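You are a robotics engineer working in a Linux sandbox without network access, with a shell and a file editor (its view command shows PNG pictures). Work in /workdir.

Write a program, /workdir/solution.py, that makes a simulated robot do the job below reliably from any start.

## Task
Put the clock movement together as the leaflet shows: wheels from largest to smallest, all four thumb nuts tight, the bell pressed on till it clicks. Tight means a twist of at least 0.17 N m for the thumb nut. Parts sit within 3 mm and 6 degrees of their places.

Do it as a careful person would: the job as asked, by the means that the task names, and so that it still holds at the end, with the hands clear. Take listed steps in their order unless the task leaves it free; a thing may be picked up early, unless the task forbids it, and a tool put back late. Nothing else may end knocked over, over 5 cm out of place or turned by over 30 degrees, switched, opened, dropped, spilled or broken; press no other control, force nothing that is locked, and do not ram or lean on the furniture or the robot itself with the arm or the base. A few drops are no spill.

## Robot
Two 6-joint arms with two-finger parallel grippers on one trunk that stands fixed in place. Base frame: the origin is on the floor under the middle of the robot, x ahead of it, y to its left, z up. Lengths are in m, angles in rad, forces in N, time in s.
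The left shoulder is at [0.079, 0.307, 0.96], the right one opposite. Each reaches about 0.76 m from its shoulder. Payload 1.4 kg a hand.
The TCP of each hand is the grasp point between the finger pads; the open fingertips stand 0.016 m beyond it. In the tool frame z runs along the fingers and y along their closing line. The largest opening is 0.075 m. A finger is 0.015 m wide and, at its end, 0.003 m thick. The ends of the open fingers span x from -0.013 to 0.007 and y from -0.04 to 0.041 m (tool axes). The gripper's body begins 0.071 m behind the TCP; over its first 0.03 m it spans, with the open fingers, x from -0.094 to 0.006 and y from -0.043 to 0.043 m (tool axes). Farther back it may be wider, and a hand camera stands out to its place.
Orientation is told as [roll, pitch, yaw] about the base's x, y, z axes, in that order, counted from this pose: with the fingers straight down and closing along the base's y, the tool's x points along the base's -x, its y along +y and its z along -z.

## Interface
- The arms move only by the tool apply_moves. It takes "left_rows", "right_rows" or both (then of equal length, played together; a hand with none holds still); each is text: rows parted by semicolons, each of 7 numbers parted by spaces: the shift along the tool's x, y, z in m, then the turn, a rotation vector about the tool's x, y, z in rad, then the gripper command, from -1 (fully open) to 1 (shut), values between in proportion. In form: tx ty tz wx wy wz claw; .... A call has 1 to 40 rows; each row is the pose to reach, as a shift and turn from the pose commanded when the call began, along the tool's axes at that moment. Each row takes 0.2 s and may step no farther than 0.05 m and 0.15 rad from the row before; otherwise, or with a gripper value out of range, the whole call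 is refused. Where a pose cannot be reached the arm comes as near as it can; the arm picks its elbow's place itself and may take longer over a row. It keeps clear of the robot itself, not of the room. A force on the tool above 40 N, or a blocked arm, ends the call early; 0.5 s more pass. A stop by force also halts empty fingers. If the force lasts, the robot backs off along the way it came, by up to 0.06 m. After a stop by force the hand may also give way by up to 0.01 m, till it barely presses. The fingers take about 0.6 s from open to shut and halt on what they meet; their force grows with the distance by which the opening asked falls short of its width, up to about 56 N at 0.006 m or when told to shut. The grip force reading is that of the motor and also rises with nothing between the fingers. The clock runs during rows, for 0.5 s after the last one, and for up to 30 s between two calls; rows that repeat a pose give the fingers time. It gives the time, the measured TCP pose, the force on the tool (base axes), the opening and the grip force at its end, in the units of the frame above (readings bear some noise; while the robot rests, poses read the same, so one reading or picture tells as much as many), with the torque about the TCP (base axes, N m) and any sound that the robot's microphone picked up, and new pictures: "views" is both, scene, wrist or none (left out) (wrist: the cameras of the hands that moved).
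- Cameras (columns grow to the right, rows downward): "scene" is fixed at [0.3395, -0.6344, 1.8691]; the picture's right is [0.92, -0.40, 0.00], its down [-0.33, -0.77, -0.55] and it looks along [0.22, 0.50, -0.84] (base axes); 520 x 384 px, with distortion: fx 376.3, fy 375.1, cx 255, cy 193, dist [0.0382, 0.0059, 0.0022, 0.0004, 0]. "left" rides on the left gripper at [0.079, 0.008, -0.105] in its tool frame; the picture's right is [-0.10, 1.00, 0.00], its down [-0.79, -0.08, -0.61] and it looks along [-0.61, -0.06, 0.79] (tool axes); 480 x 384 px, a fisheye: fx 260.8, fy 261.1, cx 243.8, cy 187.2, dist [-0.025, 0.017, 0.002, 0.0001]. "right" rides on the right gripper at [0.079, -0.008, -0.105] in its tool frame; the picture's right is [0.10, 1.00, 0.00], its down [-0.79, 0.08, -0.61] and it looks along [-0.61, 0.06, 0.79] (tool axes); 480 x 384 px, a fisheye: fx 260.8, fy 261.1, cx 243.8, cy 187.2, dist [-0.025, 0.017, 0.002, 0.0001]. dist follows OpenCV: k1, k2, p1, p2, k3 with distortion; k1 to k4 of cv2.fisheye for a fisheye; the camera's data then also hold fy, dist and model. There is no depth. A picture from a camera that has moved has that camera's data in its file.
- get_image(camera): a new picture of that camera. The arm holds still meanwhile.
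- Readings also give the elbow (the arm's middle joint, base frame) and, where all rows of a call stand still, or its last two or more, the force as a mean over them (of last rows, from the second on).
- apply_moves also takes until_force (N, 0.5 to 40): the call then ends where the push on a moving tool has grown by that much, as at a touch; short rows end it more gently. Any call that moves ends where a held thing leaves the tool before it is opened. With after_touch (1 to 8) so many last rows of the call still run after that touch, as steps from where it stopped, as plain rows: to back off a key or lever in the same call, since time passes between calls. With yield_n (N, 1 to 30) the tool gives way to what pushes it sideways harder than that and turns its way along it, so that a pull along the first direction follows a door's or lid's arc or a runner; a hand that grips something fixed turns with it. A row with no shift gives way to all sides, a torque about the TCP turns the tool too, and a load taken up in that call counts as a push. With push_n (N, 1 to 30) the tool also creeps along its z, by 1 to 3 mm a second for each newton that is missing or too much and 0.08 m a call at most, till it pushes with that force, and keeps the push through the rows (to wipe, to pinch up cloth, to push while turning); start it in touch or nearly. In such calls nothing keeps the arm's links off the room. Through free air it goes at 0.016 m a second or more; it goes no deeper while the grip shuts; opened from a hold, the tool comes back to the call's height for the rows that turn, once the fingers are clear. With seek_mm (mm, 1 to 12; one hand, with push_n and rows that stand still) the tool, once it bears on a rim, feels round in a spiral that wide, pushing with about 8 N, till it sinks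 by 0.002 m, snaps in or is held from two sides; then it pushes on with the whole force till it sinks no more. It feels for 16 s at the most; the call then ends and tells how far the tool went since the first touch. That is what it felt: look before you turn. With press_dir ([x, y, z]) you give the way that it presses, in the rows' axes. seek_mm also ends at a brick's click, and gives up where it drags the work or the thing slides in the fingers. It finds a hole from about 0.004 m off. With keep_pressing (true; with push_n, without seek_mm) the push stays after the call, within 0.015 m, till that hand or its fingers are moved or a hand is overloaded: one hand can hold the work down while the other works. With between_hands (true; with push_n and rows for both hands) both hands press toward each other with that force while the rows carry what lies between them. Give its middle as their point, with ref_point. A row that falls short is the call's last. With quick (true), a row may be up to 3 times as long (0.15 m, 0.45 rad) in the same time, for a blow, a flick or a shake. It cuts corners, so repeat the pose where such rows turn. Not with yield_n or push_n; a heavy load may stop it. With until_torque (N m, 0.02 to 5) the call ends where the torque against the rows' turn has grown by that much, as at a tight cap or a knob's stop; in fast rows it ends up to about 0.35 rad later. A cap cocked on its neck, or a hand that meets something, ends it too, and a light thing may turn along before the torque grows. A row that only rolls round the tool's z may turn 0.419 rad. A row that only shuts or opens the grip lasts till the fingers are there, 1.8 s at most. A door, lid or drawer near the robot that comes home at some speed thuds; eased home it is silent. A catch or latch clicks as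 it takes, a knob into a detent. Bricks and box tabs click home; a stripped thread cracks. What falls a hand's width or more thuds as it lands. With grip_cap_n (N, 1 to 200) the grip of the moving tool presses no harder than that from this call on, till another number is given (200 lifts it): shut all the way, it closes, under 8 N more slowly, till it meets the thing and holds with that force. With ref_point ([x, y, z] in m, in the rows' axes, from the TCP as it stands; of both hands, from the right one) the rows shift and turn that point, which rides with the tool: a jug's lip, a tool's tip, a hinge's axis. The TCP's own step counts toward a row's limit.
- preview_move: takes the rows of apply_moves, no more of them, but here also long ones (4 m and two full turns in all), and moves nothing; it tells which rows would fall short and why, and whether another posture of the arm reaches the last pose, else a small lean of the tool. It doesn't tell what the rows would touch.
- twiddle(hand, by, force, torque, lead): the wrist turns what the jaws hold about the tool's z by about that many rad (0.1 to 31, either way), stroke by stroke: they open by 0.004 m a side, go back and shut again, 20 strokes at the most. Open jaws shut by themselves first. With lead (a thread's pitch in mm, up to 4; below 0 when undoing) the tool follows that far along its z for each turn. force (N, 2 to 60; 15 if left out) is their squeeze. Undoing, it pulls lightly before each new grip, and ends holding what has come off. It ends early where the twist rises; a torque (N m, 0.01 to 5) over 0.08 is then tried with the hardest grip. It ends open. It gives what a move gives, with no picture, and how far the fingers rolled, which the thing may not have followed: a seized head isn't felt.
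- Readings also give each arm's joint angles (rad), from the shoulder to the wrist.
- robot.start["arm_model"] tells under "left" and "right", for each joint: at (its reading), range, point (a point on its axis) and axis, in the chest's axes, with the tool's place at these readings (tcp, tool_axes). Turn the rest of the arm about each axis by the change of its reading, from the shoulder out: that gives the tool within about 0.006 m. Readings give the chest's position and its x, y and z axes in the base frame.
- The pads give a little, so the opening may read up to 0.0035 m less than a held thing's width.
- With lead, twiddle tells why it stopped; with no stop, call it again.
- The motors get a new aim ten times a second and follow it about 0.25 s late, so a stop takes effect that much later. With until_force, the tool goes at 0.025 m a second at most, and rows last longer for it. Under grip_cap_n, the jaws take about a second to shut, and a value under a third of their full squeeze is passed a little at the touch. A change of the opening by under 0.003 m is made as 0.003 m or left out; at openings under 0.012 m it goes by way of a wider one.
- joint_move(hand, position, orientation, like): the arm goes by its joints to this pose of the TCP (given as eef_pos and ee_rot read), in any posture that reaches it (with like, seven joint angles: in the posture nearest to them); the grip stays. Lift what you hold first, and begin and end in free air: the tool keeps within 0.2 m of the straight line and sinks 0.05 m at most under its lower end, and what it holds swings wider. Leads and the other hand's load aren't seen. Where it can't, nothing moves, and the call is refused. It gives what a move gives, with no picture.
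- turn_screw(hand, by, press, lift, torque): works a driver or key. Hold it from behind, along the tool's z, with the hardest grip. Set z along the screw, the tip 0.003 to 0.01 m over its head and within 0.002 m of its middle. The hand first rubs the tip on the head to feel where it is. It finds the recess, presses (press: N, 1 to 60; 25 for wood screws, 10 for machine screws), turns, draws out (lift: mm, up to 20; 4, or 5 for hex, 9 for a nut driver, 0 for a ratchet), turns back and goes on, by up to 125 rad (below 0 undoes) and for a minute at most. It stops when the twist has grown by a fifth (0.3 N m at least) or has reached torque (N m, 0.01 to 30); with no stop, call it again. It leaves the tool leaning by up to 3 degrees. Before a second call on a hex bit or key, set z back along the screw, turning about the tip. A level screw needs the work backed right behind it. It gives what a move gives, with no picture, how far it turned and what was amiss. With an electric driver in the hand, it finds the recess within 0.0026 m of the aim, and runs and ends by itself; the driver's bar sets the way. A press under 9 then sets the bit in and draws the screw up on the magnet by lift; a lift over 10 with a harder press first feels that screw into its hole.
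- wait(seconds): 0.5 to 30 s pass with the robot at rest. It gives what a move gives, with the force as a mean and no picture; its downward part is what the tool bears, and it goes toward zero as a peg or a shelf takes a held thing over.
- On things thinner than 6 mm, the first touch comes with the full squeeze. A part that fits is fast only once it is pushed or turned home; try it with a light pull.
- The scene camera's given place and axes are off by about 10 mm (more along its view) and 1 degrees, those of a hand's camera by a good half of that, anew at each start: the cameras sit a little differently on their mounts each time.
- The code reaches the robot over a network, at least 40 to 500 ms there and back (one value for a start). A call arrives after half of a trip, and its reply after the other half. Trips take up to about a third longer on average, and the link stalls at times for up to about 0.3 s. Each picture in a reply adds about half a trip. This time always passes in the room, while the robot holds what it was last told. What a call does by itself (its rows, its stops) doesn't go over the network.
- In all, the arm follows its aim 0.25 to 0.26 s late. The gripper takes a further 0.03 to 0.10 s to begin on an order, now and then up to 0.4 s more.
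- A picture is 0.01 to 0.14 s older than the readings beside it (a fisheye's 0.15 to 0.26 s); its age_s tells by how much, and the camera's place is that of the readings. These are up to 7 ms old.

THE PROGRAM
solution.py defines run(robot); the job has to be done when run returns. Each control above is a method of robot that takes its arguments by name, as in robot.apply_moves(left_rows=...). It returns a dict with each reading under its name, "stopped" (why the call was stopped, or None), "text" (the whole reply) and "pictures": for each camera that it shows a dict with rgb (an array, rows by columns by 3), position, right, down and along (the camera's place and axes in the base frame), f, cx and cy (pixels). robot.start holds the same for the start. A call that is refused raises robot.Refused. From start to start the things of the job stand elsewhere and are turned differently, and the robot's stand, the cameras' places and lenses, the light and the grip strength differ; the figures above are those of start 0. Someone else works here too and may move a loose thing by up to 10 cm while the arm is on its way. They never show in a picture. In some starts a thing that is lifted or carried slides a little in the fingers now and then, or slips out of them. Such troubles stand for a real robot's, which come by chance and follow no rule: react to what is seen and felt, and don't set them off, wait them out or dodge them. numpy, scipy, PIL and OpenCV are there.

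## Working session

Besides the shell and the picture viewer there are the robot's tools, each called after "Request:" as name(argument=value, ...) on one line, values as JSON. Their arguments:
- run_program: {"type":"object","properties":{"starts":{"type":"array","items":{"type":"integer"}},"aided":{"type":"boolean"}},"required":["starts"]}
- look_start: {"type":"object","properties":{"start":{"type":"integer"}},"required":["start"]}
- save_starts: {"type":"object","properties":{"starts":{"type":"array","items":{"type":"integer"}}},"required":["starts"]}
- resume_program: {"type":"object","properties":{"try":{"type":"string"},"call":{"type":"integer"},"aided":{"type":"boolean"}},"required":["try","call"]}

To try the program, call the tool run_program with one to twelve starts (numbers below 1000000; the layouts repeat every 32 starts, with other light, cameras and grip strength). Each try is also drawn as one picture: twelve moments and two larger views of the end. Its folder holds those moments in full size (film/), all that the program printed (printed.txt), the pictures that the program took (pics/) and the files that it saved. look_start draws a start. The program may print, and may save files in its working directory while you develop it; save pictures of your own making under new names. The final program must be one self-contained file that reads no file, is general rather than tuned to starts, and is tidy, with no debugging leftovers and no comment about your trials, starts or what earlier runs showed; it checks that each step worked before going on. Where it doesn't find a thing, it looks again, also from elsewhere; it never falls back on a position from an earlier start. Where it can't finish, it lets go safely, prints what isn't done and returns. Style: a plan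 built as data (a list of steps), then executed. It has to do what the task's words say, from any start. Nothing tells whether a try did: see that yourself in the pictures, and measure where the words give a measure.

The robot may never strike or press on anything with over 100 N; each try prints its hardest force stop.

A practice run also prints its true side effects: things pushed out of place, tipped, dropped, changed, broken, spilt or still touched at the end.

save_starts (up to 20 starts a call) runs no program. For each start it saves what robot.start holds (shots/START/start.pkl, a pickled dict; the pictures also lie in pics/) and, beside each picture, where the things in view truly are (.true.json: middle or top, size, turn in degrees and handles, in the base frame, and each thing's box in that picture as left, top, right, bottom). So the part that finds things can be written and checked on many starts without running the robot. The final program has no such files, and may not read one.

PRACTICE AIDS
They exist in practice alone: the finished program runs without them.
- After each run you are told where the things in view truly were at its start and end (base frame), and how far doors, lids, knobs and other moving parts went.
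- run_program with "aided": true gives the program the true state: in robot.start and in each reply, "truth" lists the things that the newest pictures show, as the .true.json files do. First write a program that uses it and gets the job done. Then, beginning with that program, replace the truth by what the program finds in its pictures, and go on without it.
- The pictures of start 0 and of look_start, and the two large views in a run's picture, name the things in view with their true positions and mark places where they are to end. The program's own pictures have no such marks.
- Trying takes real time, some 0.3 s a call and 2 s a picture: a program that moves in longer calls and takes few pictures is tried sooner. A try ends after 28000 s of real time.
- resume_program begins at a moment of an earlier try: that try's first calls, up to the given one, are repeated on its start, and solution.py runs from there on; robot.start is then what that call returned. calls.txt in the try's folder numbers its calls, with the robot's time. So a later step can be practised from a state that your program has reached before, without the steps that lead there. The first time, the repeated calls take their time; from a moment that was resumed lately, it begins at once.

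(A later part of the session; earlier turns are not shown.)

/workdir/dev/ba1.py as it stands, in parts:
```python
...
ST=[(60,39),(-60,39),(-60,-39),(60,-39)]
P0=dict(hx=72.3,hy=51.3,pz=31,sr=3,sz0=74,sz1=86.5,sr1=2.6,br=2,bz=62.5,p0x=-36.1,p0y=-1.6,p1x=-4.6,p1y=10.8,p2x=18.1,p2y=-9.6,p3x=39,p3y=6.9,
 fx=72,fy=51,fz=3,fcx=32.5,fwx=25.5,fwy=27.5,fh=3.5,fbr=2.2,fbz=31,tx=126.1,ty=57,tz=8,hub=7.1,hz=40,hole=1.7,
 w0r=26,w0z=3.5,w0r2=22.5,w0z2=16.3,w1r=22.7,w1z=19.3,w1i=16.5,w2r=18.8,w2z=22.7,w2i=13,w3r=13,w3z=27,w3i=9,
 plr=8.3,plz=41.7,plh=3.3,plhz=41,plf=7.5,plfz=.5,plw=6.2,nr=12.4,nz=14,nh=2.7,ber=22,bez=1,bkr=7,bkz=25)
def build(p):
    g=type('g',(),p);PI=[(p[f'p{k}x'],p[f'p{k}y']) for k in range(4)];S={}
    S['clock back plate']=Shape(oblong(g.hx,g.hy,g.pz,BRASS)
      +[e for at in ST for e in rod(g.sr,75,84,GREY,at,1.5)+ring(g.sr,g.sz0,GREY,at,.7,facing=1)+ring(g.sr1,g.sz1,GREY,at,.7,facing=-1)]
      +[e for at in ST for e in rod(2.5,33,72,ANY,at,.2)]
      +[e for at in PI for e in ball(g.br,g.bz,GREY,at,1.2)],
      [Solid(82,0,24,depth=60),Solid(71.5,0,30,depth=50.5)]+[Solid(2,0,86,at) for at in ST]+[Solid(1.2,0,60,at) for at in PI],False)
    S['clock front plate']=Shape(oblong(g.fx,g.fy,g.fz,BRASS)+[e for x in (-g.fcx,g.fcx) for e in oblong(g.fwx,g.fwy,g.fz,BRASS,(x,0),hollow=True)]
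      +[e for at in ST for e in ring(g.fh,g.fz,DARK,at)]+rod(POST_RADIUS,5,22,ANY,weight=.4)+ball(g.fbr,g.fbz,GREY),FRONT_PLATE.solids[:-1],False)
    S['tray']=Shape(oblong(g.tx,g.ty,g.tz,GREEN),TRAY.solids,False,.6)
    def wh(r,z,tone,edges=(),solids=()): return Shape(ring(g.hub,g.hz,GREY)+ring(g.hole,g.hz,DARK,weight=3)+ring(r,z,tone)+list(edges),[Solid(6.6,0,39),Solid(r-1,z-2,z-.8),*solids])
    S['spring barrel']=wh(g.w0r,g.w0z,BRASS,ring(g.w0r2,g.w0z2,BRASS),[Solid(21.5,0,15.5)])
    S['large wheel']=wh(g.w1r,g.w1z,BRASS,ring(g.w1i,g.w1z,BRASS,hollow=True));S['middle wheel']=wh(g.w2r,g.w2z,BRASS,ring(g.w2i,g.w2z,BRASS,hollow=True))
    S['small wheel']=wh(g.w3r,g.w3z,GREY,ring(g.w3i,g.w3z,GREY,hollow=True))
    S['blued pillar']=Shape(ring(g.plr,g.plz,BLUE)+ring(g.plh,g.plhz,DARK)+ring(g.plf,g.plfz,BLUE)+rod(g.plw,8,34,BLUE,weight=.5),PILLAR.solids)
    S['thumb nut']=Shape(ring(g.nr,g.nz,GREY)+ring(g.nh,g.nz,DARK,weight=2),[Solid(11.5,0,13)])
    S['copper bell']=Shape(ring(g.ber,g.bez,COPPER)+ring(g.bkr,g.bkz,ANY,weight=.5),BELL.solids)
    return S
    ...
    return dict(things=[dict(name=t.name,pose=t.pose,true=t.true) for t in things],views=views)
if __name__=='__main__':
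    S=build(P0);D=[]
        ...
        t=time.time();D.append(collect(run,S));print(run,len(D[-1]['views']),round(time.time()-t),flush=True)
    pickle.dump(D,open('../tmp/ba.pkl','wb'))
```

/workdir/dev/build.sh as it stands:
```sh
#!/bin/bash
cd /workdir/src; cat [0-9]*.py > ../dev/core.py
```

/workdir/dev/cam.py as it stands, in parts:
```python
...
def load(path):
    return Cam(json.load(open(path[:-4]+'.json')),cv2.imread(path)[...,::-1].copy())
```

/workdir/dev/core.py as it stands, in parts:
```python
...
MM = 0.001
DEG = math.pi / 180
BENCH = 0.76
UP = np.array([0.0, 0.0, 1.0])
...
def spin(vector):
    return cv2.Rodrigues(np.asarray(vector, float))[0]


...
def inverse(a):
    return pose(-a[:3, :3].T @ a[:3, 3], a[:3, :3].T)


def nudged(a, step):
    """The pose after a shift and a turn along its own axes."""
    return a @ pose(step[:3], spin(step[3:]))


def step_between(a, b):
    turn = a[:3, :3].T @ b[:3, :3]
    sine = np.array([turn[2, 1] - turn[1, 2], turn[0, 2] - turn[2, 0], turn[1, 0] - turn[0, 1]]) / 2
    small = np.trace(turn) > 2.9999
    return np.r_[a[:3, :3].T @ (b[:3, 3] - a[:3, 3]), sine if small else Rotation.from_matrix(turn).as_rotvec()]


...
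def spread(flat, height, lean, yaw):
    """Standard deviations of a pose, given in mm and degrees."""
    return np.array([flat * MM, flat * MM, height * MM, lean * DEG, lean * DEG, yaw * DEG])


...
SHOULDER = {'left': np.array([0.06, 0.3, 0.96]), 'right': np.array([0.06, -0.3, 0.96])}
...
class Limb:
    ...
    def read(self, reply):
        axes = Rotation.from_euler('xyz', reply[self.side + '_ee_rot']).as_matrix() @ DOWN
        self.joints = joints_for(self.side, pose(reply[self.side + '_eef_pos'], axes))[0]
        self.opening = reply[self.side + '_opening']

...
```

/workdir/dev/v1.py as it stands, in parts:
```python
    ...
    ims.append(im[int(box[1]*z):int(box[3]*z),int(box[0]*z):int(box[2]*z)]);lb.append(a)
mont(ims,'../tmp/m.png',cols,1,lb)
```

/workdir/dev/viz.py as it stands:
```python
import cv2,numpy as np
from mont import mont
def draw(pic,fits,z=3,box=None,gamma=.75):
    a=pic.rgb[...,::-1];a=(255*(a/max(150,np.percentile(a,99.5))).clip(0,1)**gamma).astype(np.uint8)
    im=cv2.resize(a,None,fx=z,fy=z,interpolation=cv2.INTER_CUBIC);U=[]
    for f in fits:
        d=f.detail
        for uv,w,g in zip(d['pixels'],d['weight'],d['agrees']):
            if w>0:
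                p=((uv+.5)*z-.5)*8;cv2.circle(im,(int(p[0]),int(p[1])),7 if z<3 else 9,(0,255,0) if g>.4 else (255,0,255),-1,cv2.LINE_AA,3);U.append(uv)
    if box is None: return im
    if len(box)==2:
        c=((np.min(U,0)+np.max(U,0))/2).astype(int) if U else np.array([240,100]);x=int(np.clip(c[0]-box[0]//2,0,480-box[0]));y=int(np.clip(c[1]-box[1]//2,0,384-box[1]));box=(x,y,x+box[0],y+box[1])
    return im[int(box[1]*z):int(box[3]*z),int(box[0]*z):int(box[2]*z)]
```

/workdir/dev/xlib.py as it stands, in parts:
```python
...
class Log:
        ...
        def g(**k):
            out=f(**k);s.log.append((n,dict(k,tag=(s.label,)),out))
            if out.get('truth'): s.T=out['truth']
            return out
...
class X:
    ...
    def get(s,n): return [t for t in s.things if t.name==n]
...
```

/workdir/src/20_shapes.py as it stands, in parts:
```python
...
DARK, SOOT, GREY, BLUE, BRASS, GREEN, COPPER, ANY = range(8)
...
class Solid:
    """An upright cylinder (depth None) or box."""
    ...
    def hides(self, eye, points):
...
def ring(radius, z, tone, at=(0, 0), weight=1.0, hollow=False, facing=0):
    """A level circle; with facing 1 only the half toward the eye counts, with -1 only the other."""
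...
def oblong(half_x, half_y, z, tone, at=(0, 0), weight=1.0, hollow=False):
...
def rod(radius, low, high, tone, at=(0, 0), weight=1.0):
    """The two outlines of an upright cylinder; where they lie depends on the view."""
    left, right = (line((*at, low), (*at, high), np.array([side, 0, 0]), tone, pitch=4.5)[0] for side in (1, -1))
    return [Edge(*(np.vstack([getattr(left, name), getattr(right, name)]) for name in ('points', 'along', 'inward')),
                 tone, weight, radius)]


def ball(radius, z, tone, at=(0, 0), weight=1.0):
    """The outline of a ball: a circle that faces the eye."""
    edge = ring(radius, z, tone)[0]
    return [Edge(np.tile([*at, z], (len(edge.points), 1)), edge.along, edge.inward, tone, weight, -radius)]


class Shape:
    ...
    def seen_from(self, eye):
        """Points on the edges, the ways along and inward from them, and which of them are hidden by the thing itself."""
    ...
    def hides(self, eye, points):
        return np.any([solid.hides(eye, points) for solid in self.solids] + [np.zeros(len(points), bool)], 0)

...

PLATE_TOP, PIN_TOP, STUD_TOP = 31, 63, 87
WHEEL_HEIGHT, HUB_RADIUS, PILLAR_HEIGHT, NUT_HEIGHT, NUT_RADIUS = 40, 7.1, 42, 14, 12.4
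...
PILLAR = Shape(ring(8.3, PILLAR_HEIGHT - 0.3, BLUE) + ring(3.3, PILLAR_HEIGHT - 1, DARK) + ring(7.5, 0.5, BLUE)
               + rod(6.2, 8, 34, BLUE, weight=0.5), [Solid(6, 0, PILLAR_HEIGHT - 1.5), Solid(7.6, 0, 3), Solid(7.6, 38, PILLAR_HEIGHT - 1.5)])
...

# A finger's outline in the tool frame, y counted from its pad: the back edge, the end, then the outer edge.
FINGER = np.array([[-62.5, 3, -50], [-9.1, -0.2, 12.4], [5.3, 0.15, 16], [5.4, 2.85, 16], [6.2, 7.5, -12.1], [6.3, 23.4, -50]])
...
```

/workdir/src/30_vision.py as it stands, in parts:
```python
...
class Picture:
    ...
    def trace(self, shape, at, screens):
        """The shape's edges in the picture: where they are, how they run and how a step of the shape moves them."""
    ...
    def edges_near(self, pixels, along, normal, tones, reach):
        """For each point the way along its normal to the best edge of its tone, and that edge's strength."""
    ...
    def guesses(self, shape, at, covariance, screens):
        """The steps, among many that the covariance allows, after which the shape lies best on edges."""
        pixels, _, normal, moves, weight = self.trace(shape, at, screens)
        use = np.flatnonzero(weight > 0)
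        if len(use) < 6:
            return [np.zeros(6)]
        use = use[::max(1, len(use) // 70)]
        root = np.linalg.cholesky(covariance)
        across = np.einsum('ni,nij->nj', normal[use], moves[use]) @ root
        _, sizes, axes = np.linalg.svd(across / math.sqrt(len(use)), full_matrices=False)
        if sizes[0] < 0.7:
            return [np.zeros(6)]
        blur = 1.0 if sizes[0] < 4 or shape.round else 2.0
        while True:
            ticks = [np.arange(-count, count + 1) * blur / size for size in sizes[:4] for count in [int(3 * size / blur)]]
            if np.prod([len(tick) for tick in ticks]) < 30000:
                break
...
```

```bash
cd /workdir/dev; cat > ba2.py <<'E'
from ba1 import *
D=pickle.load(open('../tmp/ba.pkl','rb'));P=dict(P0);keys=list(P);K=len(keys)
SIG=np.array([1.5]*K)
for k,v in dict(pz=.3,tz=.3,hz=.3,nz=.3,fz=.3).items(): SIG[keys.index(k)]=v
def measure(S,R,v,reach,SS=None):
    pic=v['pic'];inv=inverse(v['cam']);out=[]
    for j in v['good']:
        t=R['things'][j];sh=S[t['name']];at=inv@t['pose']
        scr=[(S[o['name']],inv@o['pose']) for o in R['things'] if o is not t and o['name']!='tray' and np.linalg.norm(o['pose'][:3,3]-t['pose'][:3,3])<.15]
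        px,al,nm,mv,w=pic.trace(sh,at,scr);way,st=pic.edges_near(px,al,nm,sh.tone,reach);sure=st**2/(st**2+pic.EDGE**2)
        J=np.einsum('ni,nij->nj',nm,mv);Js=np.zeros((len(J),K));eye=inverse(at)[:3,3];p0=sh.seen_from(eye)[0]
        for k,(S2,dk) in enumerate(SS or []):
            s2=S2[t['name']]
            if len(s2.points)==len(sh.points) and (abs(s2.points-sh.points).max()>0 or abs(s2.bulge-sh.bulge).max()>0): Js[:,k]=(J[:,:3]*(s2.seen_from(eye)[0]-p0)).sum(1)/dk
        Rm,p=at[:3,:3],at[:3,3];X=np.array([[0,-p[2],p[1]],[p[2],0,-p[0]],[-p[1],p[0],0]]);Ad=np.block([[Rm.T,-Rm.T@X],[np.zeros((3,3)),Rm.T]])
        out.append(dict(j=j,J=J,Jc=-J@Ad,Js=Js,way=way,w=w*sure*(.25 if not sh.round else .6),weight=w,pixels=px,agrees=sure*np.exp(-way**2),group=sh.group,name=t['name']))
    return out
for it,reach in enumerate([4,3,3,2,2,2]):
    S=build(P);SS=[(build(dict(P,**{k:P[k]+1e-3})),1e-3) for k in keys]
    Hs=np.diag(SIG**-2.);bs=Hs@(np.array([P0[k]-P[k] for k in keys]));keep=[];stat={}
    for R in D:
        n=6*len(R['things']);N=K+n;H=np.zeros((N,N));b=np.zeros(N);vs=[]
        for j,t in enumerate(R['things']):
            sl=slice(K+6*j,K+6*j+6);rd=S[t['name']].round
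            if t['true'] is None: pr=spread(50,.1,.03,10)**-2;e=np.zeros(6);e[2]=BENCH-t['pose'][2,3];e[3:5]=np.cross(UP,t['pose'][2,:3])[:2]
            else: pr=spread(.32,.1,.03 if not rd else .3,.01 if rd else .32)**-2;e=step_between(t['pose'],t['true'])
            H[sl,sl]+=np.diag(pr);b[sl]+=pr*e
        for v in R['views']:
            Hc=np.diag(spread(10,10,3,3)**-2);bc=np.zeros(6);X=np.zeros((N,6));ms=measure(S,R,v,reach,SS);v['ms']=[{k:m[k] for k in('pixels','weight','agrees','name')} for m in ms]
            for m in ms:
                w=m['w']/(1+(m['way']/(reach/3))**2)*3;A=np.zeros((len(w),N));A[:,:K]=m['Js'];A[:,K+6*m['j']:K+6*m['j']+6]=m['J']
                H+=A.T@(A*w[:,None]);b+=A.T@(w*m['way']);X+=A.T@(m['Jc']*w[:,None]);Hc+=m['Jc'].T@(m['Jc']*w[:,None]);bc+=m['Jc'].T@(w*m['way'])
                s=stat.setdefault(m['name'],np.zeros((3,m['group'].max()+1)));G=np.eye(s.shape[1])[m['group']].T;s+=[G@m['weight'],G@(m['weight']*m['agrees']),G@(m['weight']*m['agrees']*m['way'])]
            Hi=np.linalg.inv(Hc);H-=X@Hi@X.T;b-=X@Hi@bc;vs.append((Hi,X,bc))
        Ht=np.linalg.inv(H[K:,K:]);Hs+=H[:K,:K]-H[:K,K:]@Ht@H[K:,:K];bs+=b[:K]-H[:K,K:]@Ht@b[K:];keep.append((Ht,H[K:,:K].copy(),b[K:].copy(),vs))
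    x=np.linalg.solve(Hs,bs)
    for k,d in zip(keys,x): P[k]+=d
    for R,(Ht,X,b,vs) in zip(D,keep):
        y=Ht@(b-X@x)
        for j,t in enumerate(R['things']): t['pose']=nudged(t['pose'],y[6*j:6*j+6])
        for v,(Hi,Xc,bc) in zip(R['views'],vs): v['cam']=nudged(v['cam'],Hi@(bc-Xc.T@np.r_[x,y]))
    print(it,abs(x).max().round(2),flush=True)
sd=np.sqrt(np.diag(np.linalg.inv(Hs)));print(' '.join(f'{k}={P[k]:.2f}' for k in keys))
for n,s in stat.items(): print(n,'agree',s[1]/(s[0]+1e-9))
for n in S:
    E=np.array([(t['pose'][:3,3]-t['true'][:3,3])/MM for R in D for t in R['things'] if t['name']==n and t['true'] is not None])
    if len(E): print(n,E.std(0),E.mean(0))
pickle.dump((P,D),open('../tmp/ba2.pkl','wb'))
E
time python3 ba2.py
```

```text
0 2.82
1 0.47
2 0.37
3 0.37
4 0.3
5 0.3
hx=72.30 hy=51.56 pz=31.03 sr=3.02 sz0=73.91 sz1=87.28 sr1=2.63 br=2.01 bz=64.72 p0x=-35.91 p0y=-1.82 p1x=-4.34 p1y=10.72 p2x=18.24 p2y=-9.48 p3x=39.08 p3y=6.62 fx=72.65 fy=51.39 fz=2.93 fcx=32.23 fwx=24.62 fwy=27.95 fh=2.89 fbr=2.38 fbz=32.39 tx=122.95 ty=54.61 tz=8.05 hub=7.08 hz=39.83 hole=1.61 w0r=25.39 w0z=4.47 w0r2=21.73 w0z2=17.12 w1r=22.93 w1z=19.98 w1i=15.69 w2r=18.31 w2z=22.98 w2i=12.03 w3r=13.13 w3z=27.16 w3i=8.75 plr=8.16 plz=41.14 plh=3.16 plhz=40.78 plf=7.02 plfz=0.83 plw=6.20 nr=12.61 nz=13.90 nh=2.61 ber=21.81 bez=0.80 bkr=7.48 bkz=25.50
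clock back plate agree [0.64 0.53 0.59 0.44 0.47 0.51 0.41 0.51 0.55 0.48 0.46 0.5  0.47 0.47 0.52 0.51 0.52 0.63 0.64 0.63 0.64]
small wheel agree [0.6  0.92 0.35 0.44]
tray agree [0.8]
large wheel agree [0.58 0.93 0.6  0.68]
middle wheel agree [0.58 0.92 0.68 0.54]
spring barrel agree [0.58 0.93 0.72 0.62]
blued pillar agree [0.66 0.69 0.9  0.  ]
clock front plate agree [0.61 0.62 0.57 0.47 0.49 0.64 0.68 0.53 0.64]
thumb nut agree [0.64 0.74]
copper bell agree [0.89 0.76]
clock back plate [0.29 0.35 0.04] [-0.1  -0.13  0.  ]
clock front plate [0.19 0.23 0.01] [-0.04  0.15 -0.  ]
spring barrel [0.12 0.16 0.03] [ 0.01 -0.01 -0.01]
large wheel [0.27 0.22 0.03] [-0.01 -0.04 -0.01]
middle wheel [0.2  0.18 0.02] [-0.02  0.03  0.01]
small wheel [0.23 0.17 0.05] [ 0.12 -0.09  0.01]
blued pillar [0.16 0.2  0.02] [-0.   -0.01 -0.  ]
thumb nut [0.13 0.12 0.02] [ 0.    0.02 -0.  ]
copper bell [0.08 0.07 0.01] [0.03 0.02 0.  ]
real	0m24.757s
user	0m46.097s
sys	0m1.153s
```

```bash
cd /workdir/dev; cat > ba3.py <<'E'
from ba1 import *
P,D=pickle.load(open('../tmp/ba2.pkl','rb'));ims=[];lb=[]
class F:
    def __init__(s,d): s.detail=d
for n in sys.argv[1:]:
    C=[(np.ptp(m['pixels'][m['weight']>0],axis=0).max()*(m['weight']>0).mean(),v,m) for R in D for v in R['views'] for m in v['ms'] if m['name']==n and (m['weight']>0).sum()>5]
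    C.sort(key=lambda c:-c[0]);big=n in('tray','clock back plate','clock front plate')
    for _,v,m in C[:12:6] if big else C[:12:3]: v['pic'].rgb=v['pic'].rgb.astype(np.float32);im=draw(v['pic'],[F(m)],3 if big else 5,(300,170) if big else (90,102));ims.append(im);lb.append(v['tag'])
rows=[];cur=[]
for im,l in zip(ims,lb):
    im=im.copy();cv2.putText(im,l,(3,14),0,.45,(255,255,0),1);cur.append(im)
    if sum(i.shape[1] for i in cur)>=1800: rows.append(np.hstack(cur));cur=[]
cv2.imwrite('../tmp/m.png',np.vstack(rows))
E
python3 ba3.py "clock back plate" tray "blued pillar"
```

```text
(no output)
```

View /workdir/tmp/m.png

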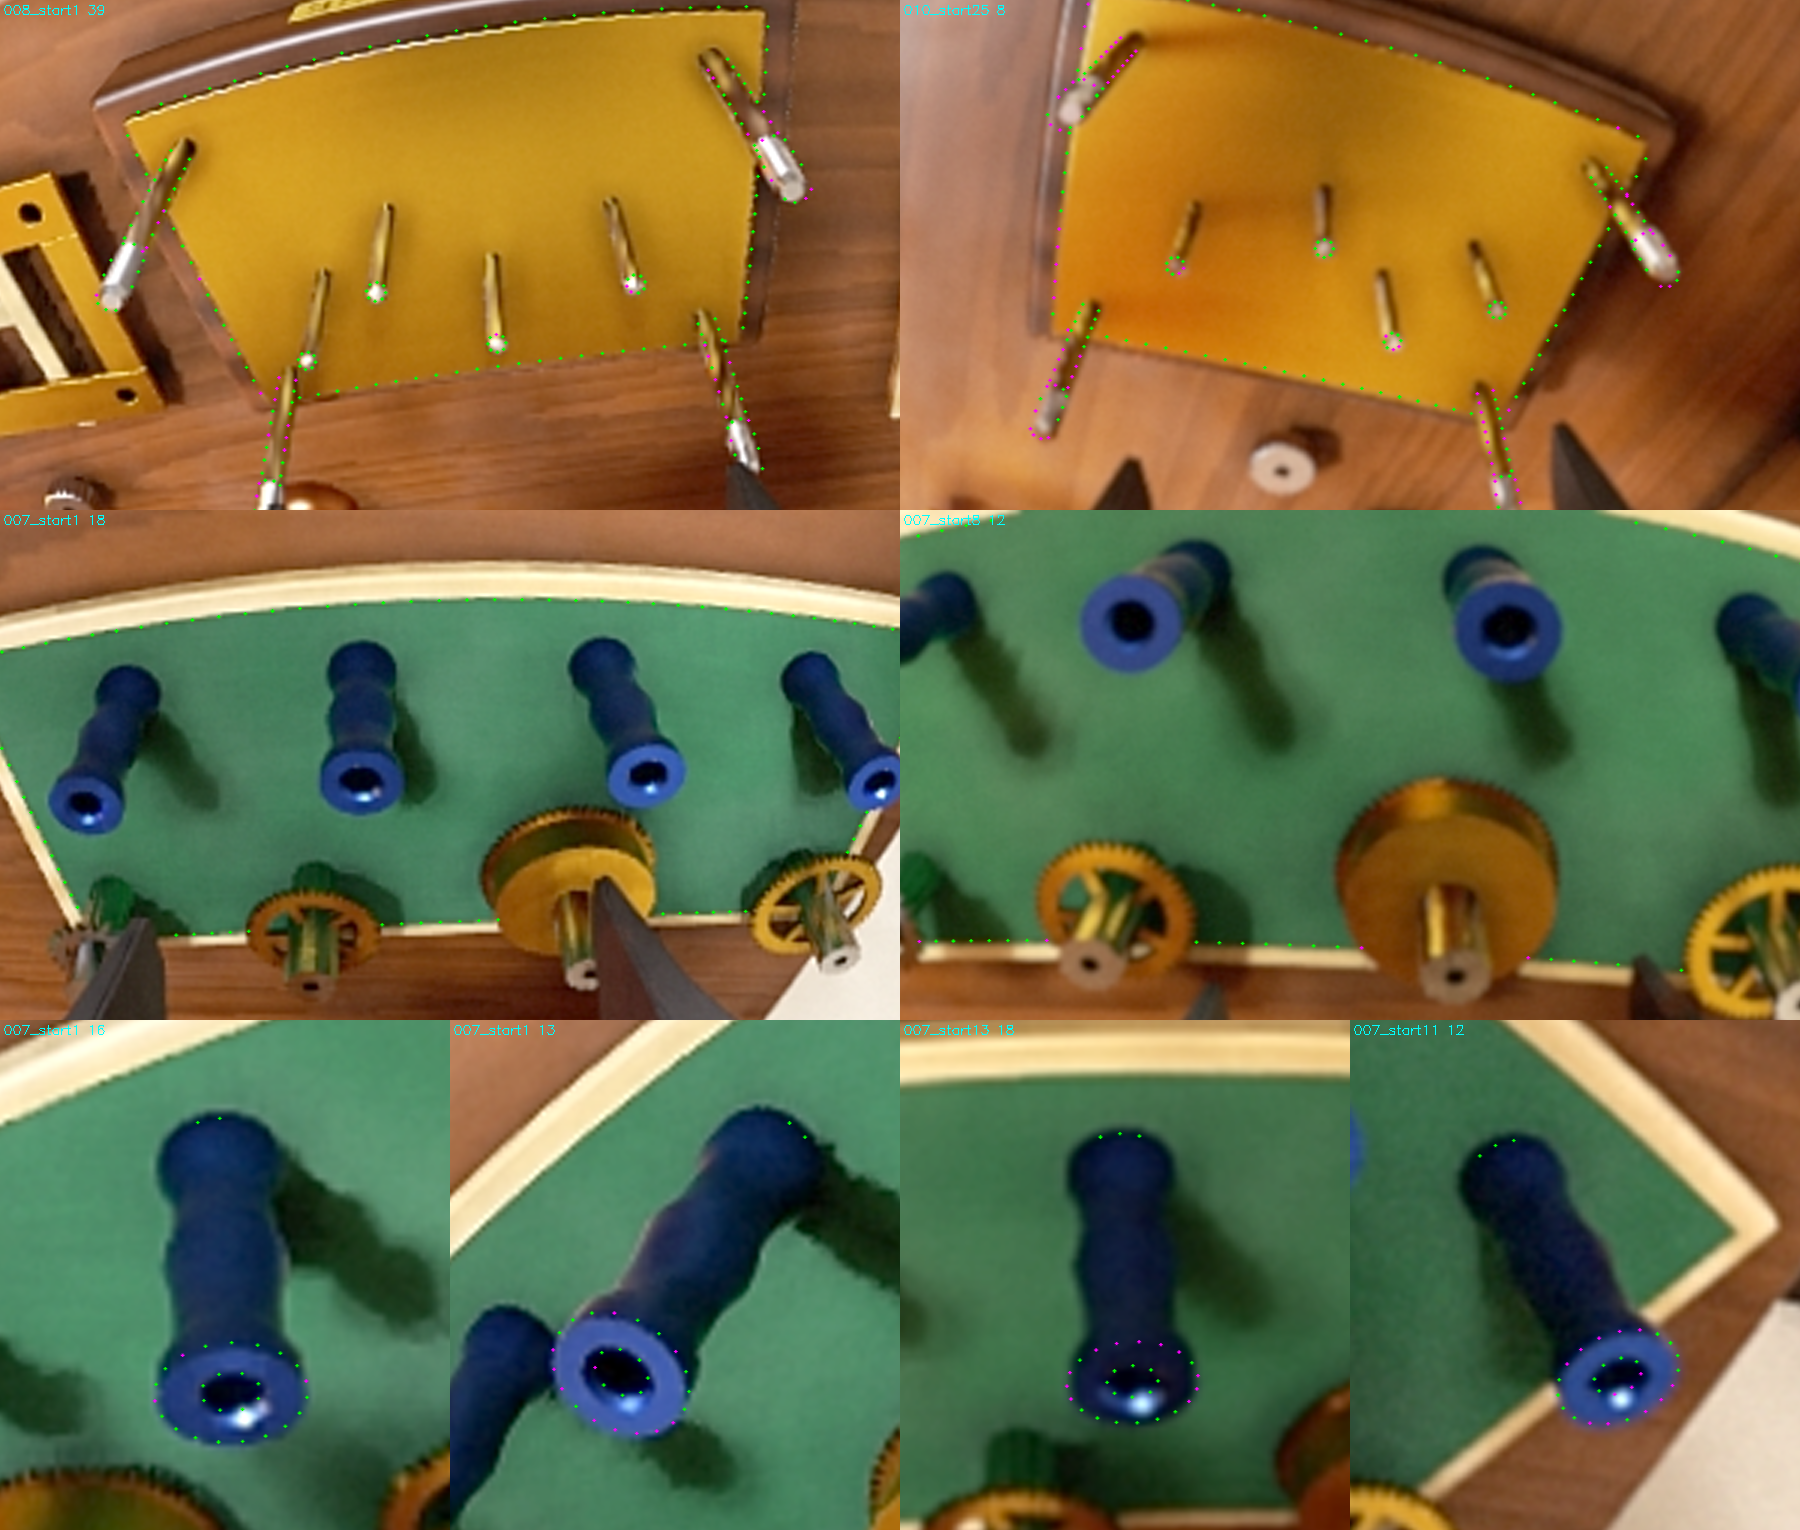

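```bash
cd /workdir/dev; python3 - <<'E'
from ba1 import *
S=build(P0);sh=S['blued pillar'];p,a,i,h=sh.seen_from(np.array([.1,0,.12]));m=sh.group==3
print(p[m]/MM,h[m],sh.weight[m],sh.bulge[m]);print([(s,s.hides(np.array([.1,0,.12]),p[m]).sum()) for s in sh.solids])
E
```

```text
[[ 0.   -6.2  10.17]
 [ 0.   -6.2  14.5 ]
 [ 0.   -6.2  18.83]
 [ 0.   -6.2  23.17]
 [ 0.   -6.2  27.5 ]
 [ 0.   -6.2  31.83]
 [ 0.    6.2  10.17]
 [ 0.    6.2  14.5 ]
 [ 0.    6.2  18.83]
 [ 0.    6.2  23.17]
 [ 0.    6.2  27.5 ]
 [ 0.    6.2  31.83]] [False False False False False False False False False False False False] [0.5 0.5 0.5 0.5 0.5 0.5 0.5 0.5 0.5 0.5 0.5 0.5] [6.2 6.2 6.2 6.2 6.2 6.2 6.2 6.2 6.2 6.2 6.2 6.2]
[(Solid(radius=6, low=0, high=40.5, at=(0, 0), depth=None), np.int64(0)), (Solid(radius=7.6, low=0, high=3, at=(0, 0), depth=None), np.int64(0)), (Solid(radius=7.6, low=38, high=40.5, at=(0, 0), depth=None), np.int64(0))]
```

```bash
cd /workdir/dev; python3 - <<'E'
from ba1 import *
P,D=pickle.load(open('../tmp/ba2.pkl','rb'));S=build(P);sh=S['blued pillar']
R=D[0];v=[v for v in R['views'] if v['tag'].endswith(' 16')][0];print([(m['name'],m['weight'][-12:]) for m in v['ms'] if 'pil' in m['name']][:2]);print(P['plw'],len(sh.points))
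j=[j for j in v['good'] if R['things'][j]['name']=='blued pillar'][0];at=inverse(v['cam'])@R['things'][j]['pose'];eye=inverse(at)[:3,3];print(eye/MM);p,a,i,h=sh.seen_from(eye);print(h[-12:],p[-3:]/MM,[s.hides(eye,p[-12:]).sum() for s in sh.solids],sh.facing[-12:],sh.bulge[-12:]);print(v['pic'].trace(sh,at,[])[-1][-12:])
E
```

```text
[('blued pillar', array([0., 0., 0., 0., 0., 0., 0., 0., 0., 0., 0., 0.])), ('blued pillar', array([0., 0., 0., 0., 0., 0., 0., 0., 0., 0., 0., 0.]))]
6.2 55
[-38.89 -98.19 133.31]
[False False False False False False False False False False False False] [[ 5.76 -2.28 23.17]
 [ 5.76 -2.28 27.5 ]
 [ 5.76 -2.28 31.83]] [np.int64(0), np.int64(0), np.int64(0)] [0 0 0 0 0 0 0 0 0 0 0 0] [6.2 6.2 6.2 6.2 6.2 6.2 6.2 6.2 6.2 6.2 6.2 6.2]
[0.5 0.5 0.5 0.5 0.5 0.5 0.5 0.5 0.5 0.5 0.5 0.5]
```

```bash
cd /workdir/dev; python3 - <<'E'
s=open('ba1.py').read()
a=s.index("P0=dict(");b=s.index("def build")
s=s[:a]+"""P0=dict(hx=72.3,hy=51.5,pz=31,sr=3,sz0=74,sz1=87,sr1=2.6,br=2,bz=64.7,p0x=-35.9,p0y=-1.8,p1x=-4.3,p1y=10.7,p2x=18.2,p2y=-9.5,p3x=39.1,p3y=6.6,
 fx=72.6,fy=51.4,fz=3,fcx=32.2,fwx=24.6,fwy=27.9,fh=2.9,fbr=2.4,fbz=32.4,tx=123,ty=54.6,tz=8,hub=7.1,hz=40,hole=1.6,hf=7,
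 w0r=25.4,w0z=4.5,w0r2=21.7,w0z2=17.1,w1r=22.9,w1z=20,w1i=15.7,w2r=18.3,w2z=23,w2i=12,w3r=13.1,w3z=27.2,w3i=8.75,
 plr=8.1,plz=41.5,plh=3.16,plhz=41,plf=7.7,plfz=.5,plw=6,plm=6.8,nr=12.6,nz=14,nh=2.6,ber=21.8,bez=.8,bkr=7.5,bkz=25.5)
"""+s[b:]
s=s.replace("Solid(6.6,0,39),Solid(r-1,z-2,z-.8)","Solid(6,0,39),Solid(r-1.5,z-3,z-1)").replace("Solid(21.5,0,15.5)","Solid(20.5,0,16)")
s=s.replace("ring(g.w2i,g.w2z,BRASS,hollow=True))","ring(g.w2i,g.w2z,BRASS,hollow=True)+ring(g.hf,0,DARK,facing=1))").replace("ring(g.w3i,g.w3z,GREY,hollow=True))","ring(g.w3i,g.w3z,GREY,hollow=True)+ring(g.hf,0,DARK,facing=1))")
s=s.replace("Shape(ring(g.plr,g.plz,BLUE)+ring(g.plh,g.plhz,DARK)+ring(g.plf,g.plfz,BLUE)+rod(g.plw,8,34,BLUE,weight=.5),PILLAR.solids)","Shape(ring(g.plr,g.plz,BLUE,facing=-1)+ring(g.plh,g.plhz,DARK)+ring(g.plf,g.plfz,BLUE,facing=1)+rod(g.plw,10,14,BLUE)+rod(g.plm,19,23,BLUE)+rod(g.plw,28,32,BLUE),[Solid(5,0,40)])")
open('ba1.py','w').write(s)
E
python3 ba1.py >/dev/null; python3 ba2.py | head -18;  python3 ba3.py "blued pillar" "small wheel" "middle wheel" 
```

```text
0 0.96
1 0.2
2 0.13
3 0.16
4 0.08
5 0.06
hx=72.33 hy=51.60 pz=30.45 sr=3.03 sz0=73.61 sz1=87.11 sr1=2.61 br=2.05 bz=64.54 p0x=-35.89 p0y=-1.96 p1x=-4.34 p1y=10.64 p2x=18.23 p2y=-9.65 p3x=39.04 p3y=6.53 fx=72.82 fy=51.48 fz=3.28 fcx=32.32 fwx=24.35 fwy=27.91 fh=2.95 fbr=2.54 fbz=32.87 tx=122.91 ty=54.64 tz=7.26 hub=7.09 hz=39.07 hole=1.59 hf=5.88 w0r=25.36 w0z=3.76 w0r2=21.73 w0z2=16.34 w1r=22.99 w1z=19.24 w1i=15.61 w2r=18.31 w2z=22.21 w2i=12.01 w3r=13.18 w3z=26.47 w3i=8.73 plr=7.82 plz=41.39 plh=3.26 plhz=40.14 plf=7.02 plfz=0.10 plw=5.29 plm=5.92 nr=12.67 nz=13.95 nh=2.56 ber=21.79 bez=0.72 bkr=7.50 bkz=25.45
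clock back plate agree [0.65 0.55 0.61 0.48 0.47 0.53 0.39 0.54 0.53 0.5  0.49 0.53 0.51 0.49 0.52 0.5  0.51 0.67 0.7  0.67 0.68]
small wheel agree [0.61 0.94 0.34 0.44 0.79]
tray agree [0.86]
large wheel agree [0.6  0.94 0.62 0.68]
spring barrel agree [0.56 0.92 0.69 0.59]
blued pillar agree [0.75 0.71 0.84 0.65 0.7  0.48]
middle wheel agree [0.58 0.91 0.67 0.51 0.74]
clock front plate agree [0.62 0.65 0.61 0.46 0.6  0.66 0.65 0.54 0.67]
copper bell agree [0.89 0.75]
thumb nut agree [0.64 0.72]
clock back plate [0.34 0.34 0.05] [-0.08 -0.1  -0.01]
```

View /workdir/tmp/m.png

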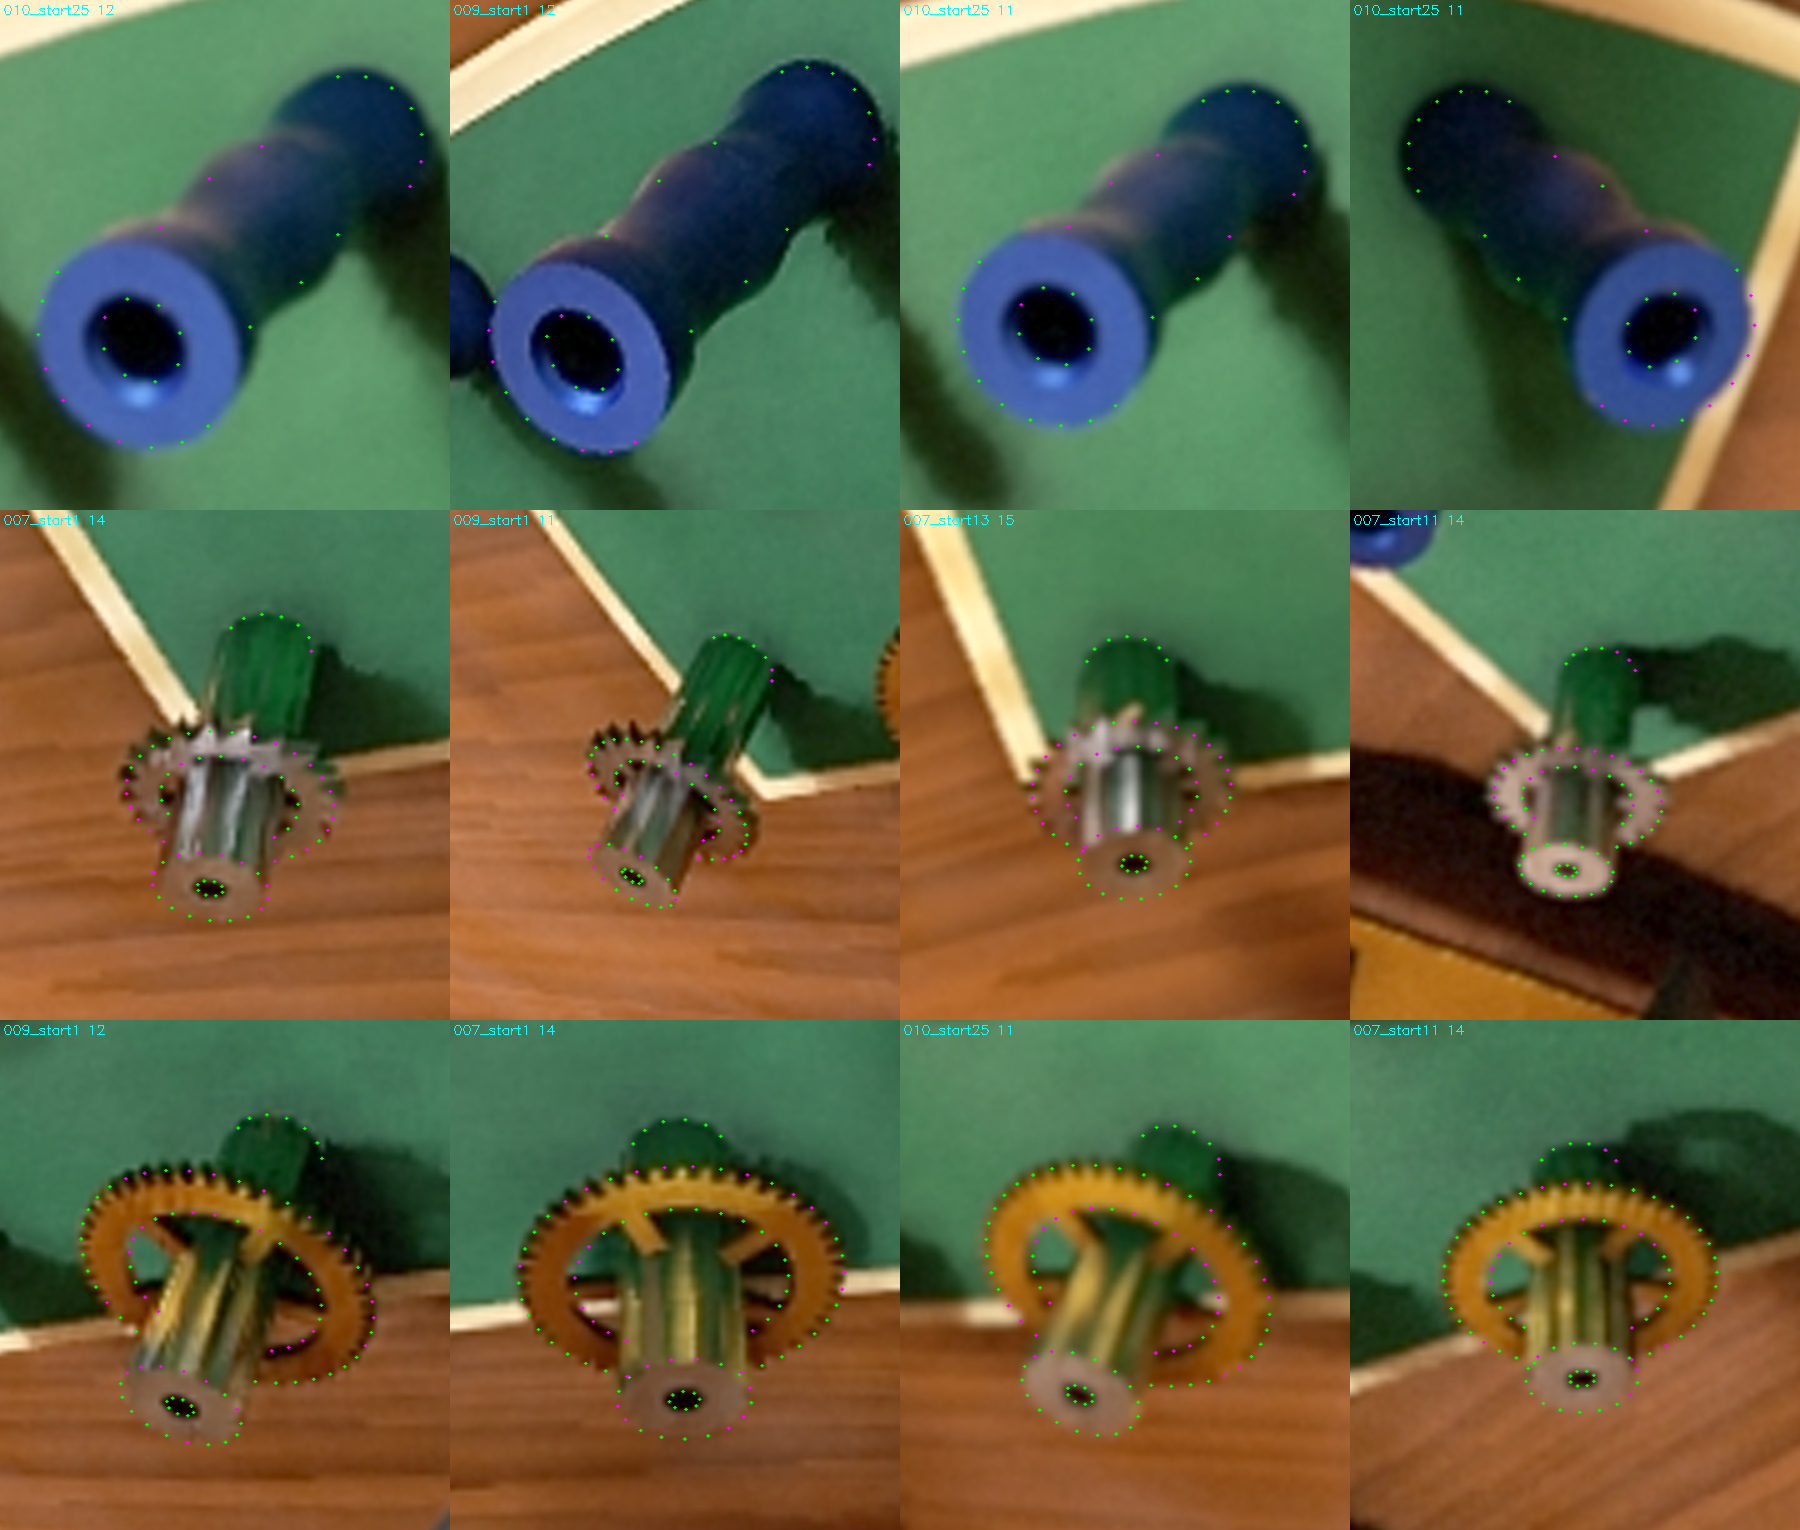

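```bash
cd /workdir/dev; sed -i 's/dict(pz=.3,tz=.3,hz=.3,nz=.3,fz=.3)/dict(pz=.01,tz=.01,hz=.01,nz=.01,fz=.01)/' ba2.py; python3 - <<'E'
s=open('ba1.py').read()
s=s.replace("hf=7,","hf=6.3,hfz=0.3,").replace("ring(g.hf,0,DARK","ring(g.hf,g.hfz,DARK").replace("plz=41.5","plz=42")
s=s.replace("ring(g.plf,g.plfz,BLUE,facing=1)+rod(g.plw,10,14,BLUE)+rod(g.plm,19,23,BLUE)+rod(g.plw,28,32,BLUE),[Solid(5,0,40)]","ring(g.plf,g.plfz,DARK,facing=1)+rod(g.plw,10,14,DARK)+rod(g.plm,19,23,DARK)+rod(g.plw,28,32,DARK),[Solid(4.8,0,40)]").replace("Solid(6,0,39)","Solid(5.3,0,39)")
open('ba1.py','w').write(s)
E
python3 ba1.py >/dev/null; python3 ba2.py | sed -n '6,7p;13p'
```

```text
5 0.07
hx=72.29 hy=51.54 pz=31.00 sr=3.06 sz0=74.16 sz1=87.72 sr1=2.58 br=2.06 bz=65.08 p0x=-35.90 p0y=-2.06 p1x=-4.35 p1y=10.55 p2x=18.27 p2y=-9.73 p3x=39.06 p3y=6.44 fx=72.94 fy=51.59 fz=3.00 fcx=32.34 fwx=24.35 fwy=27.87 fh=2.91 fbr=2.55 fbz=32.54 tx=123.14 ty=54.70 tz=8.00 hub=7.08 hz=40.00 hole=1.60 hf=6.36 hfz=1.57 w0r=25.41 w0z=4.64 w0r2=21.74 w0z2=17.22 w1r=23.01 w1z=20.14 w1i=15.63 w2r=18.33 w2z=23.14 w2i=12.02 w3r=13.15 w3z=27.39 w3i=8.74 plr=7.80 plz=42.37 plh=3.25 plhz=41.05 plf=7.60 plfz=0.53 plw=5.73 plm=6.60 nr=12.62 nz=14.00 nh=2.57 ber=21.80 bez=0.70 bkr=7.51 bkz=25.43
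middle wheel agree [0.58 0.91 0.66 0.5  0.76]
```

```bash
cd /workdir/dev; python3 - <<'E'
from ba1 import *
P,D=pickle.load(open('../tmp/ba2.pkl','rb'));A={}
for R in D:
    tr=[t for t in R['things'] if t['name']=='tray']
    if not tr or not any(0 in v['good'] for v in R['views']): continue
    for t in R['things']:
        if 'wheel' in t['name'] or 'barrel' in t['name'] or 'pillar' in t['name']:
            p=(inverse(tr[0]['pose'])@t['pose'])[:2,3]/MM;A.setdefault((t['name'],round(p[0]/28) if 'pil' in t['name'] else 0),[]).append(p)
for k,v in A.items(): print(k,len(v),np.mean(v,0),np.std(v,0))
E
cd ../src; python3 - <<'E'
s=open('20_shapes.py').read()
a=s.index("PLATE_TOP, PIN_TOP");b=s.index("# A finger's outline")
s=s[:a]+'''PLATE_TOP, PIN_TOP, STUD_TOP = 31, 64.5, 87
WHEEL_HEIGHT, HUB_RADIUS, PILLAR_HEIGHT, NUT_HEIGHT, NUT_RADIUS = 40, 7.1, 42, 14, 12.6
FRONT_SHEET, POST_TOP, POST_RADIUS, POST_PIN_TOP, BELL_HEIGHT = 3, 23, 6.5, 33, 28
BAIZE = 8
STUDS = [(60, 39), (-60, 39), (-60, -39), (60, -39)]
PINS = [(-35.9, -2), (-4.35, 10.6), (18.25, -9.7), (39.05, 6.5)]
WHEEL_PEGS = [(-28, 30), (-105, 30), (45, 30), (108, 30)]
PILLAR_PEGS = [(-85, -38), (-29, -38), (27, -38), (83, -38)]


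def wheel(radius, z, tone, edges=(), solids=()):
    top = ring(HUB_RADIUS, WHEEL_HEIGHT, GREY) + ring(1.6, WHEEL_HEIGHT, DARK, weight=3)
    return Shape(top + ring(radius, z, tone) + list(edges),
                 [Solid(HUB_RADIUS - 1.2, 0, WHEEL_HEIGHT - 0.2), Solid(radius - 1, z - 3, z - 0.3), *solids])


FOOT = ring(6.4, 1.6, DARK, facing=1)
BACK_PLATE = Shape(
    oblong(72.3, 51.5, PLATE_TOP, BRASS)
    + [edge for at in STUDS for edge in rod(3.05, 75, 84, GREY, at, 1.5) + ring(3.05, 74.2, GREY, at, 0.7, facing=1)
       + ring(2.6, 87.7, GREY, at, 0.7, facing=-1) + rod(2.5, PLATE_TOP + 2, 72, ANY, at, 0.2)]
    + [edge for at in PINS for edge in ball(2.05, 65.1, GREY, at, 1.2)],
    [Solid(82, 0, 24, depth=60), Solid(71.8, 0, PLATE_TOP - 0.3, depth=51)]
    + [Solid(2.2, 0, STUD_TOP, at) for at in STUDS] + [Solid(1.2, 0, PIN_TOP - 2, at) for at in PINS], False)
FRONT_PLATE = Shape(
    oblong(72.9, 51.6, FRONT_SHEET, BRASS)
    + [edge for x in (-32.3, 32.3) for edge in oblong(24.4, 27.9, FRONT_SHEET, BRASS, (x, 0), hollow=True)]
    + [edge for at in STUDS for edge in ring(2.9, FRONT_SHEET, DARK, at)]
    + rod(POST_RADIUS, FRONT_SHEET + 2, POST_TOP - 1, ANY, weight=0.4) + ball(2.5, 32.5, GREY),
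    [Solid(71.5, 0, FRONT_SHEET - 0.3, (0, y), 11) for y in (-39.7, 39.7)]
    + [Solid(6.5, 0, FRONT_SHEET - 0.3, (x, 0), 28) for x in (-65, 0, 65)]
    + [Solid(POST_RADIUS - 0.5, 0, POST_TOP), Solid(1.8, 0, POST_PIN_TOP - 3)], False)
TRAY = Shape(oblong(123.1, 54.7, BAIZE, GREEN), [Solid(128, 0, BAIZE - 0.3, depth=60)], False, 0.6)
WHEELS = [wheel(25.4, 4.6, BRASS, ring(21.7, 17.2, BRASS), [Solid(21.2, 0, 16.9)]),
          wheel(23, 20.1, BRASS, ring(15.6, 20.1, BRASS, hollow=True)),
          wheel(18.3, 23.1, BRASS, ring(12, 23.1, BRASS, hollow=True) + FOOT),
          wheel(13.2, 27.4, GREY, ring(8.7, 27.4, GREY, hollow=True, weight=0.5) + FOOT)]
PILLAR = Shape(ring(7.8, 42.3, BLUE, facing=-1) + ring(3.25, 41, DARK) + ring(7.6, 0.5, DARK, facing=1)
               + rod(5.7, 10, 14, DARK) + rod(6.6, 19, 23, DARK) + rod(5.7, 28, 32, DARK),
               [Solid(5.3, 0, 40.5), Solid(7.2, 0, 3), Solid(7.2, 38, 40.5)])
NUT = Shape(ring(NUT_RADIUS, NUT_HEIGHT, GREY) + ring(2.6, NUT_HEIGHT, DARK, weight=2), [Solid(NUT_RADIUS - 0.5, 0, NUT_HEIGHT - 0.2)])
BELL = Shape(ring(21.8, 0.7, COPPER) + ring(7.5, 25.4, ANY, weight=0.5), [Solid(21, 1, 4), Solid(17, 0, 10), Solid(6, 0, BELL_HEIGHT - 3.5)])

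'''+s[b:]
open('20_shapes.py','w').write(s)
E
```

```text
('spring barrel', 0) 7 [-28.16  30.4 ] [0.24 0.35]
('large wheel', 0) 7 [-105.28   30.46] [0.25 0.12]
('middle wheel', 0) 7 [44.79 30.46] [0.2  0.21]
('small wheel', 0) 7 [107.92  30.39] [0.2 0.2]
('blued pillar', -3) 7 [-85.16 -37.64] [0.35 0.13]
('blued pillar', -1) 7 [-29.23 -37.6 ] [0.2  0.12]
('blued pillar', 1) 7 [ 26.81 -37.51] [0.22 0.21]
('blued pillar', 3) 7 [ 82.93 -37.54] [0.23 0.21]
```

```bash
cd /workdir/src; sed -i 's/^WHEEL_PEGS = .*/WHEEL_PEGS = [(-28.1, 30.4), (-105.2, 30.4), (44.8, 30.4), (107.9, 30.4)]/; s/^PILLAR_PEGS = .*/PILLAR_PEGS = [(-85.1, -37.6), (-29.1, -37.6), (26.9, -37.6), (82.9, -37.6)]/' 20_shapes.py; cd ../dev; ./build.sh; cat > lay.py <<'E'
import pickle,json,glob
from core import *
def layout(i):
    T={}
    for f in glob.glob(f'/workdir/shots/{i}/pics/*.true.json'):
        d=json.load(open(f));d=d if isinstance(d,list) else d.get('things',d)
        for t in d: T[(t['name'],tuple(t['centre']))]=t
    return list(T.values())
if __name__=='__main__':
    W=270;M=np.full((4*300,8*W,3),255,np.uint8)
    for i in range(32):
        im=M[i//8*300:i//8*300+300,i%8*W:i%8*W+W];P=lambda x,y:(int((x-.22)*1000*.27*1.0+60),int((.52-y)*1000*.27))
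        P=lambda x,y:(int((x-.1)*280+20),int((.5-y)*280))
        for s in SHOULDER.values():
            for r,c in ((.52,(200,230,200)),(.605,(200,200,240))): cv2.circle(im,P(*s[:2]),int(r*280),c,1)
        for t in layout(i):
            c=np.array(t['centre'][:2]);h=np.array(t['size'][:2])/2;R=spin(UP*t['yaw']*DEG)[:2,:2];col={'clock back plate':(0,100,200),'clock front plate':(0,190,220),'plate rest':(150,150,150),'thumb nut':(0,0,0),'copper bell':(0,0,255),'blued pillar':(255,0,0)}.get(t['name'],(0,150,0))
            cv2.polylines(im,[np.array([P(*(c+R@(h*k))) for k in ([1,1],[1,-1],[-1,-1],[-1,1])])],True,col,1)
        cv2.putText(im,str(i),(3,14),0,.5,(0,0,0),1);cv2.rectangle(im,(0,0),(W-1,299),(0,0,0),1)
    cv2.imwrite('../tmp/m.png',M)
E
python3 lay.py
```

```text
Traceback (most recent call last):
  File "/workdir/dev/lay.py", line 17, in <module>
    c=np.array(t['centre'][:2]);h=np.array(t['size'][:2])/2;R=spin(UP*t['yaw']*DEG)[:2,:2];col={'clock back plate':(0,100,200),'clock front plate':(0,190,220),'plate rest':(150,150,150),'thumb nut':(0,0,0),'copper bell':(0,0,255),'blued pillar':(255,0,0)}.get(t['name'],(0,150,0))
                                           ~^^^^^^^^
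KeyError: 'size'
```

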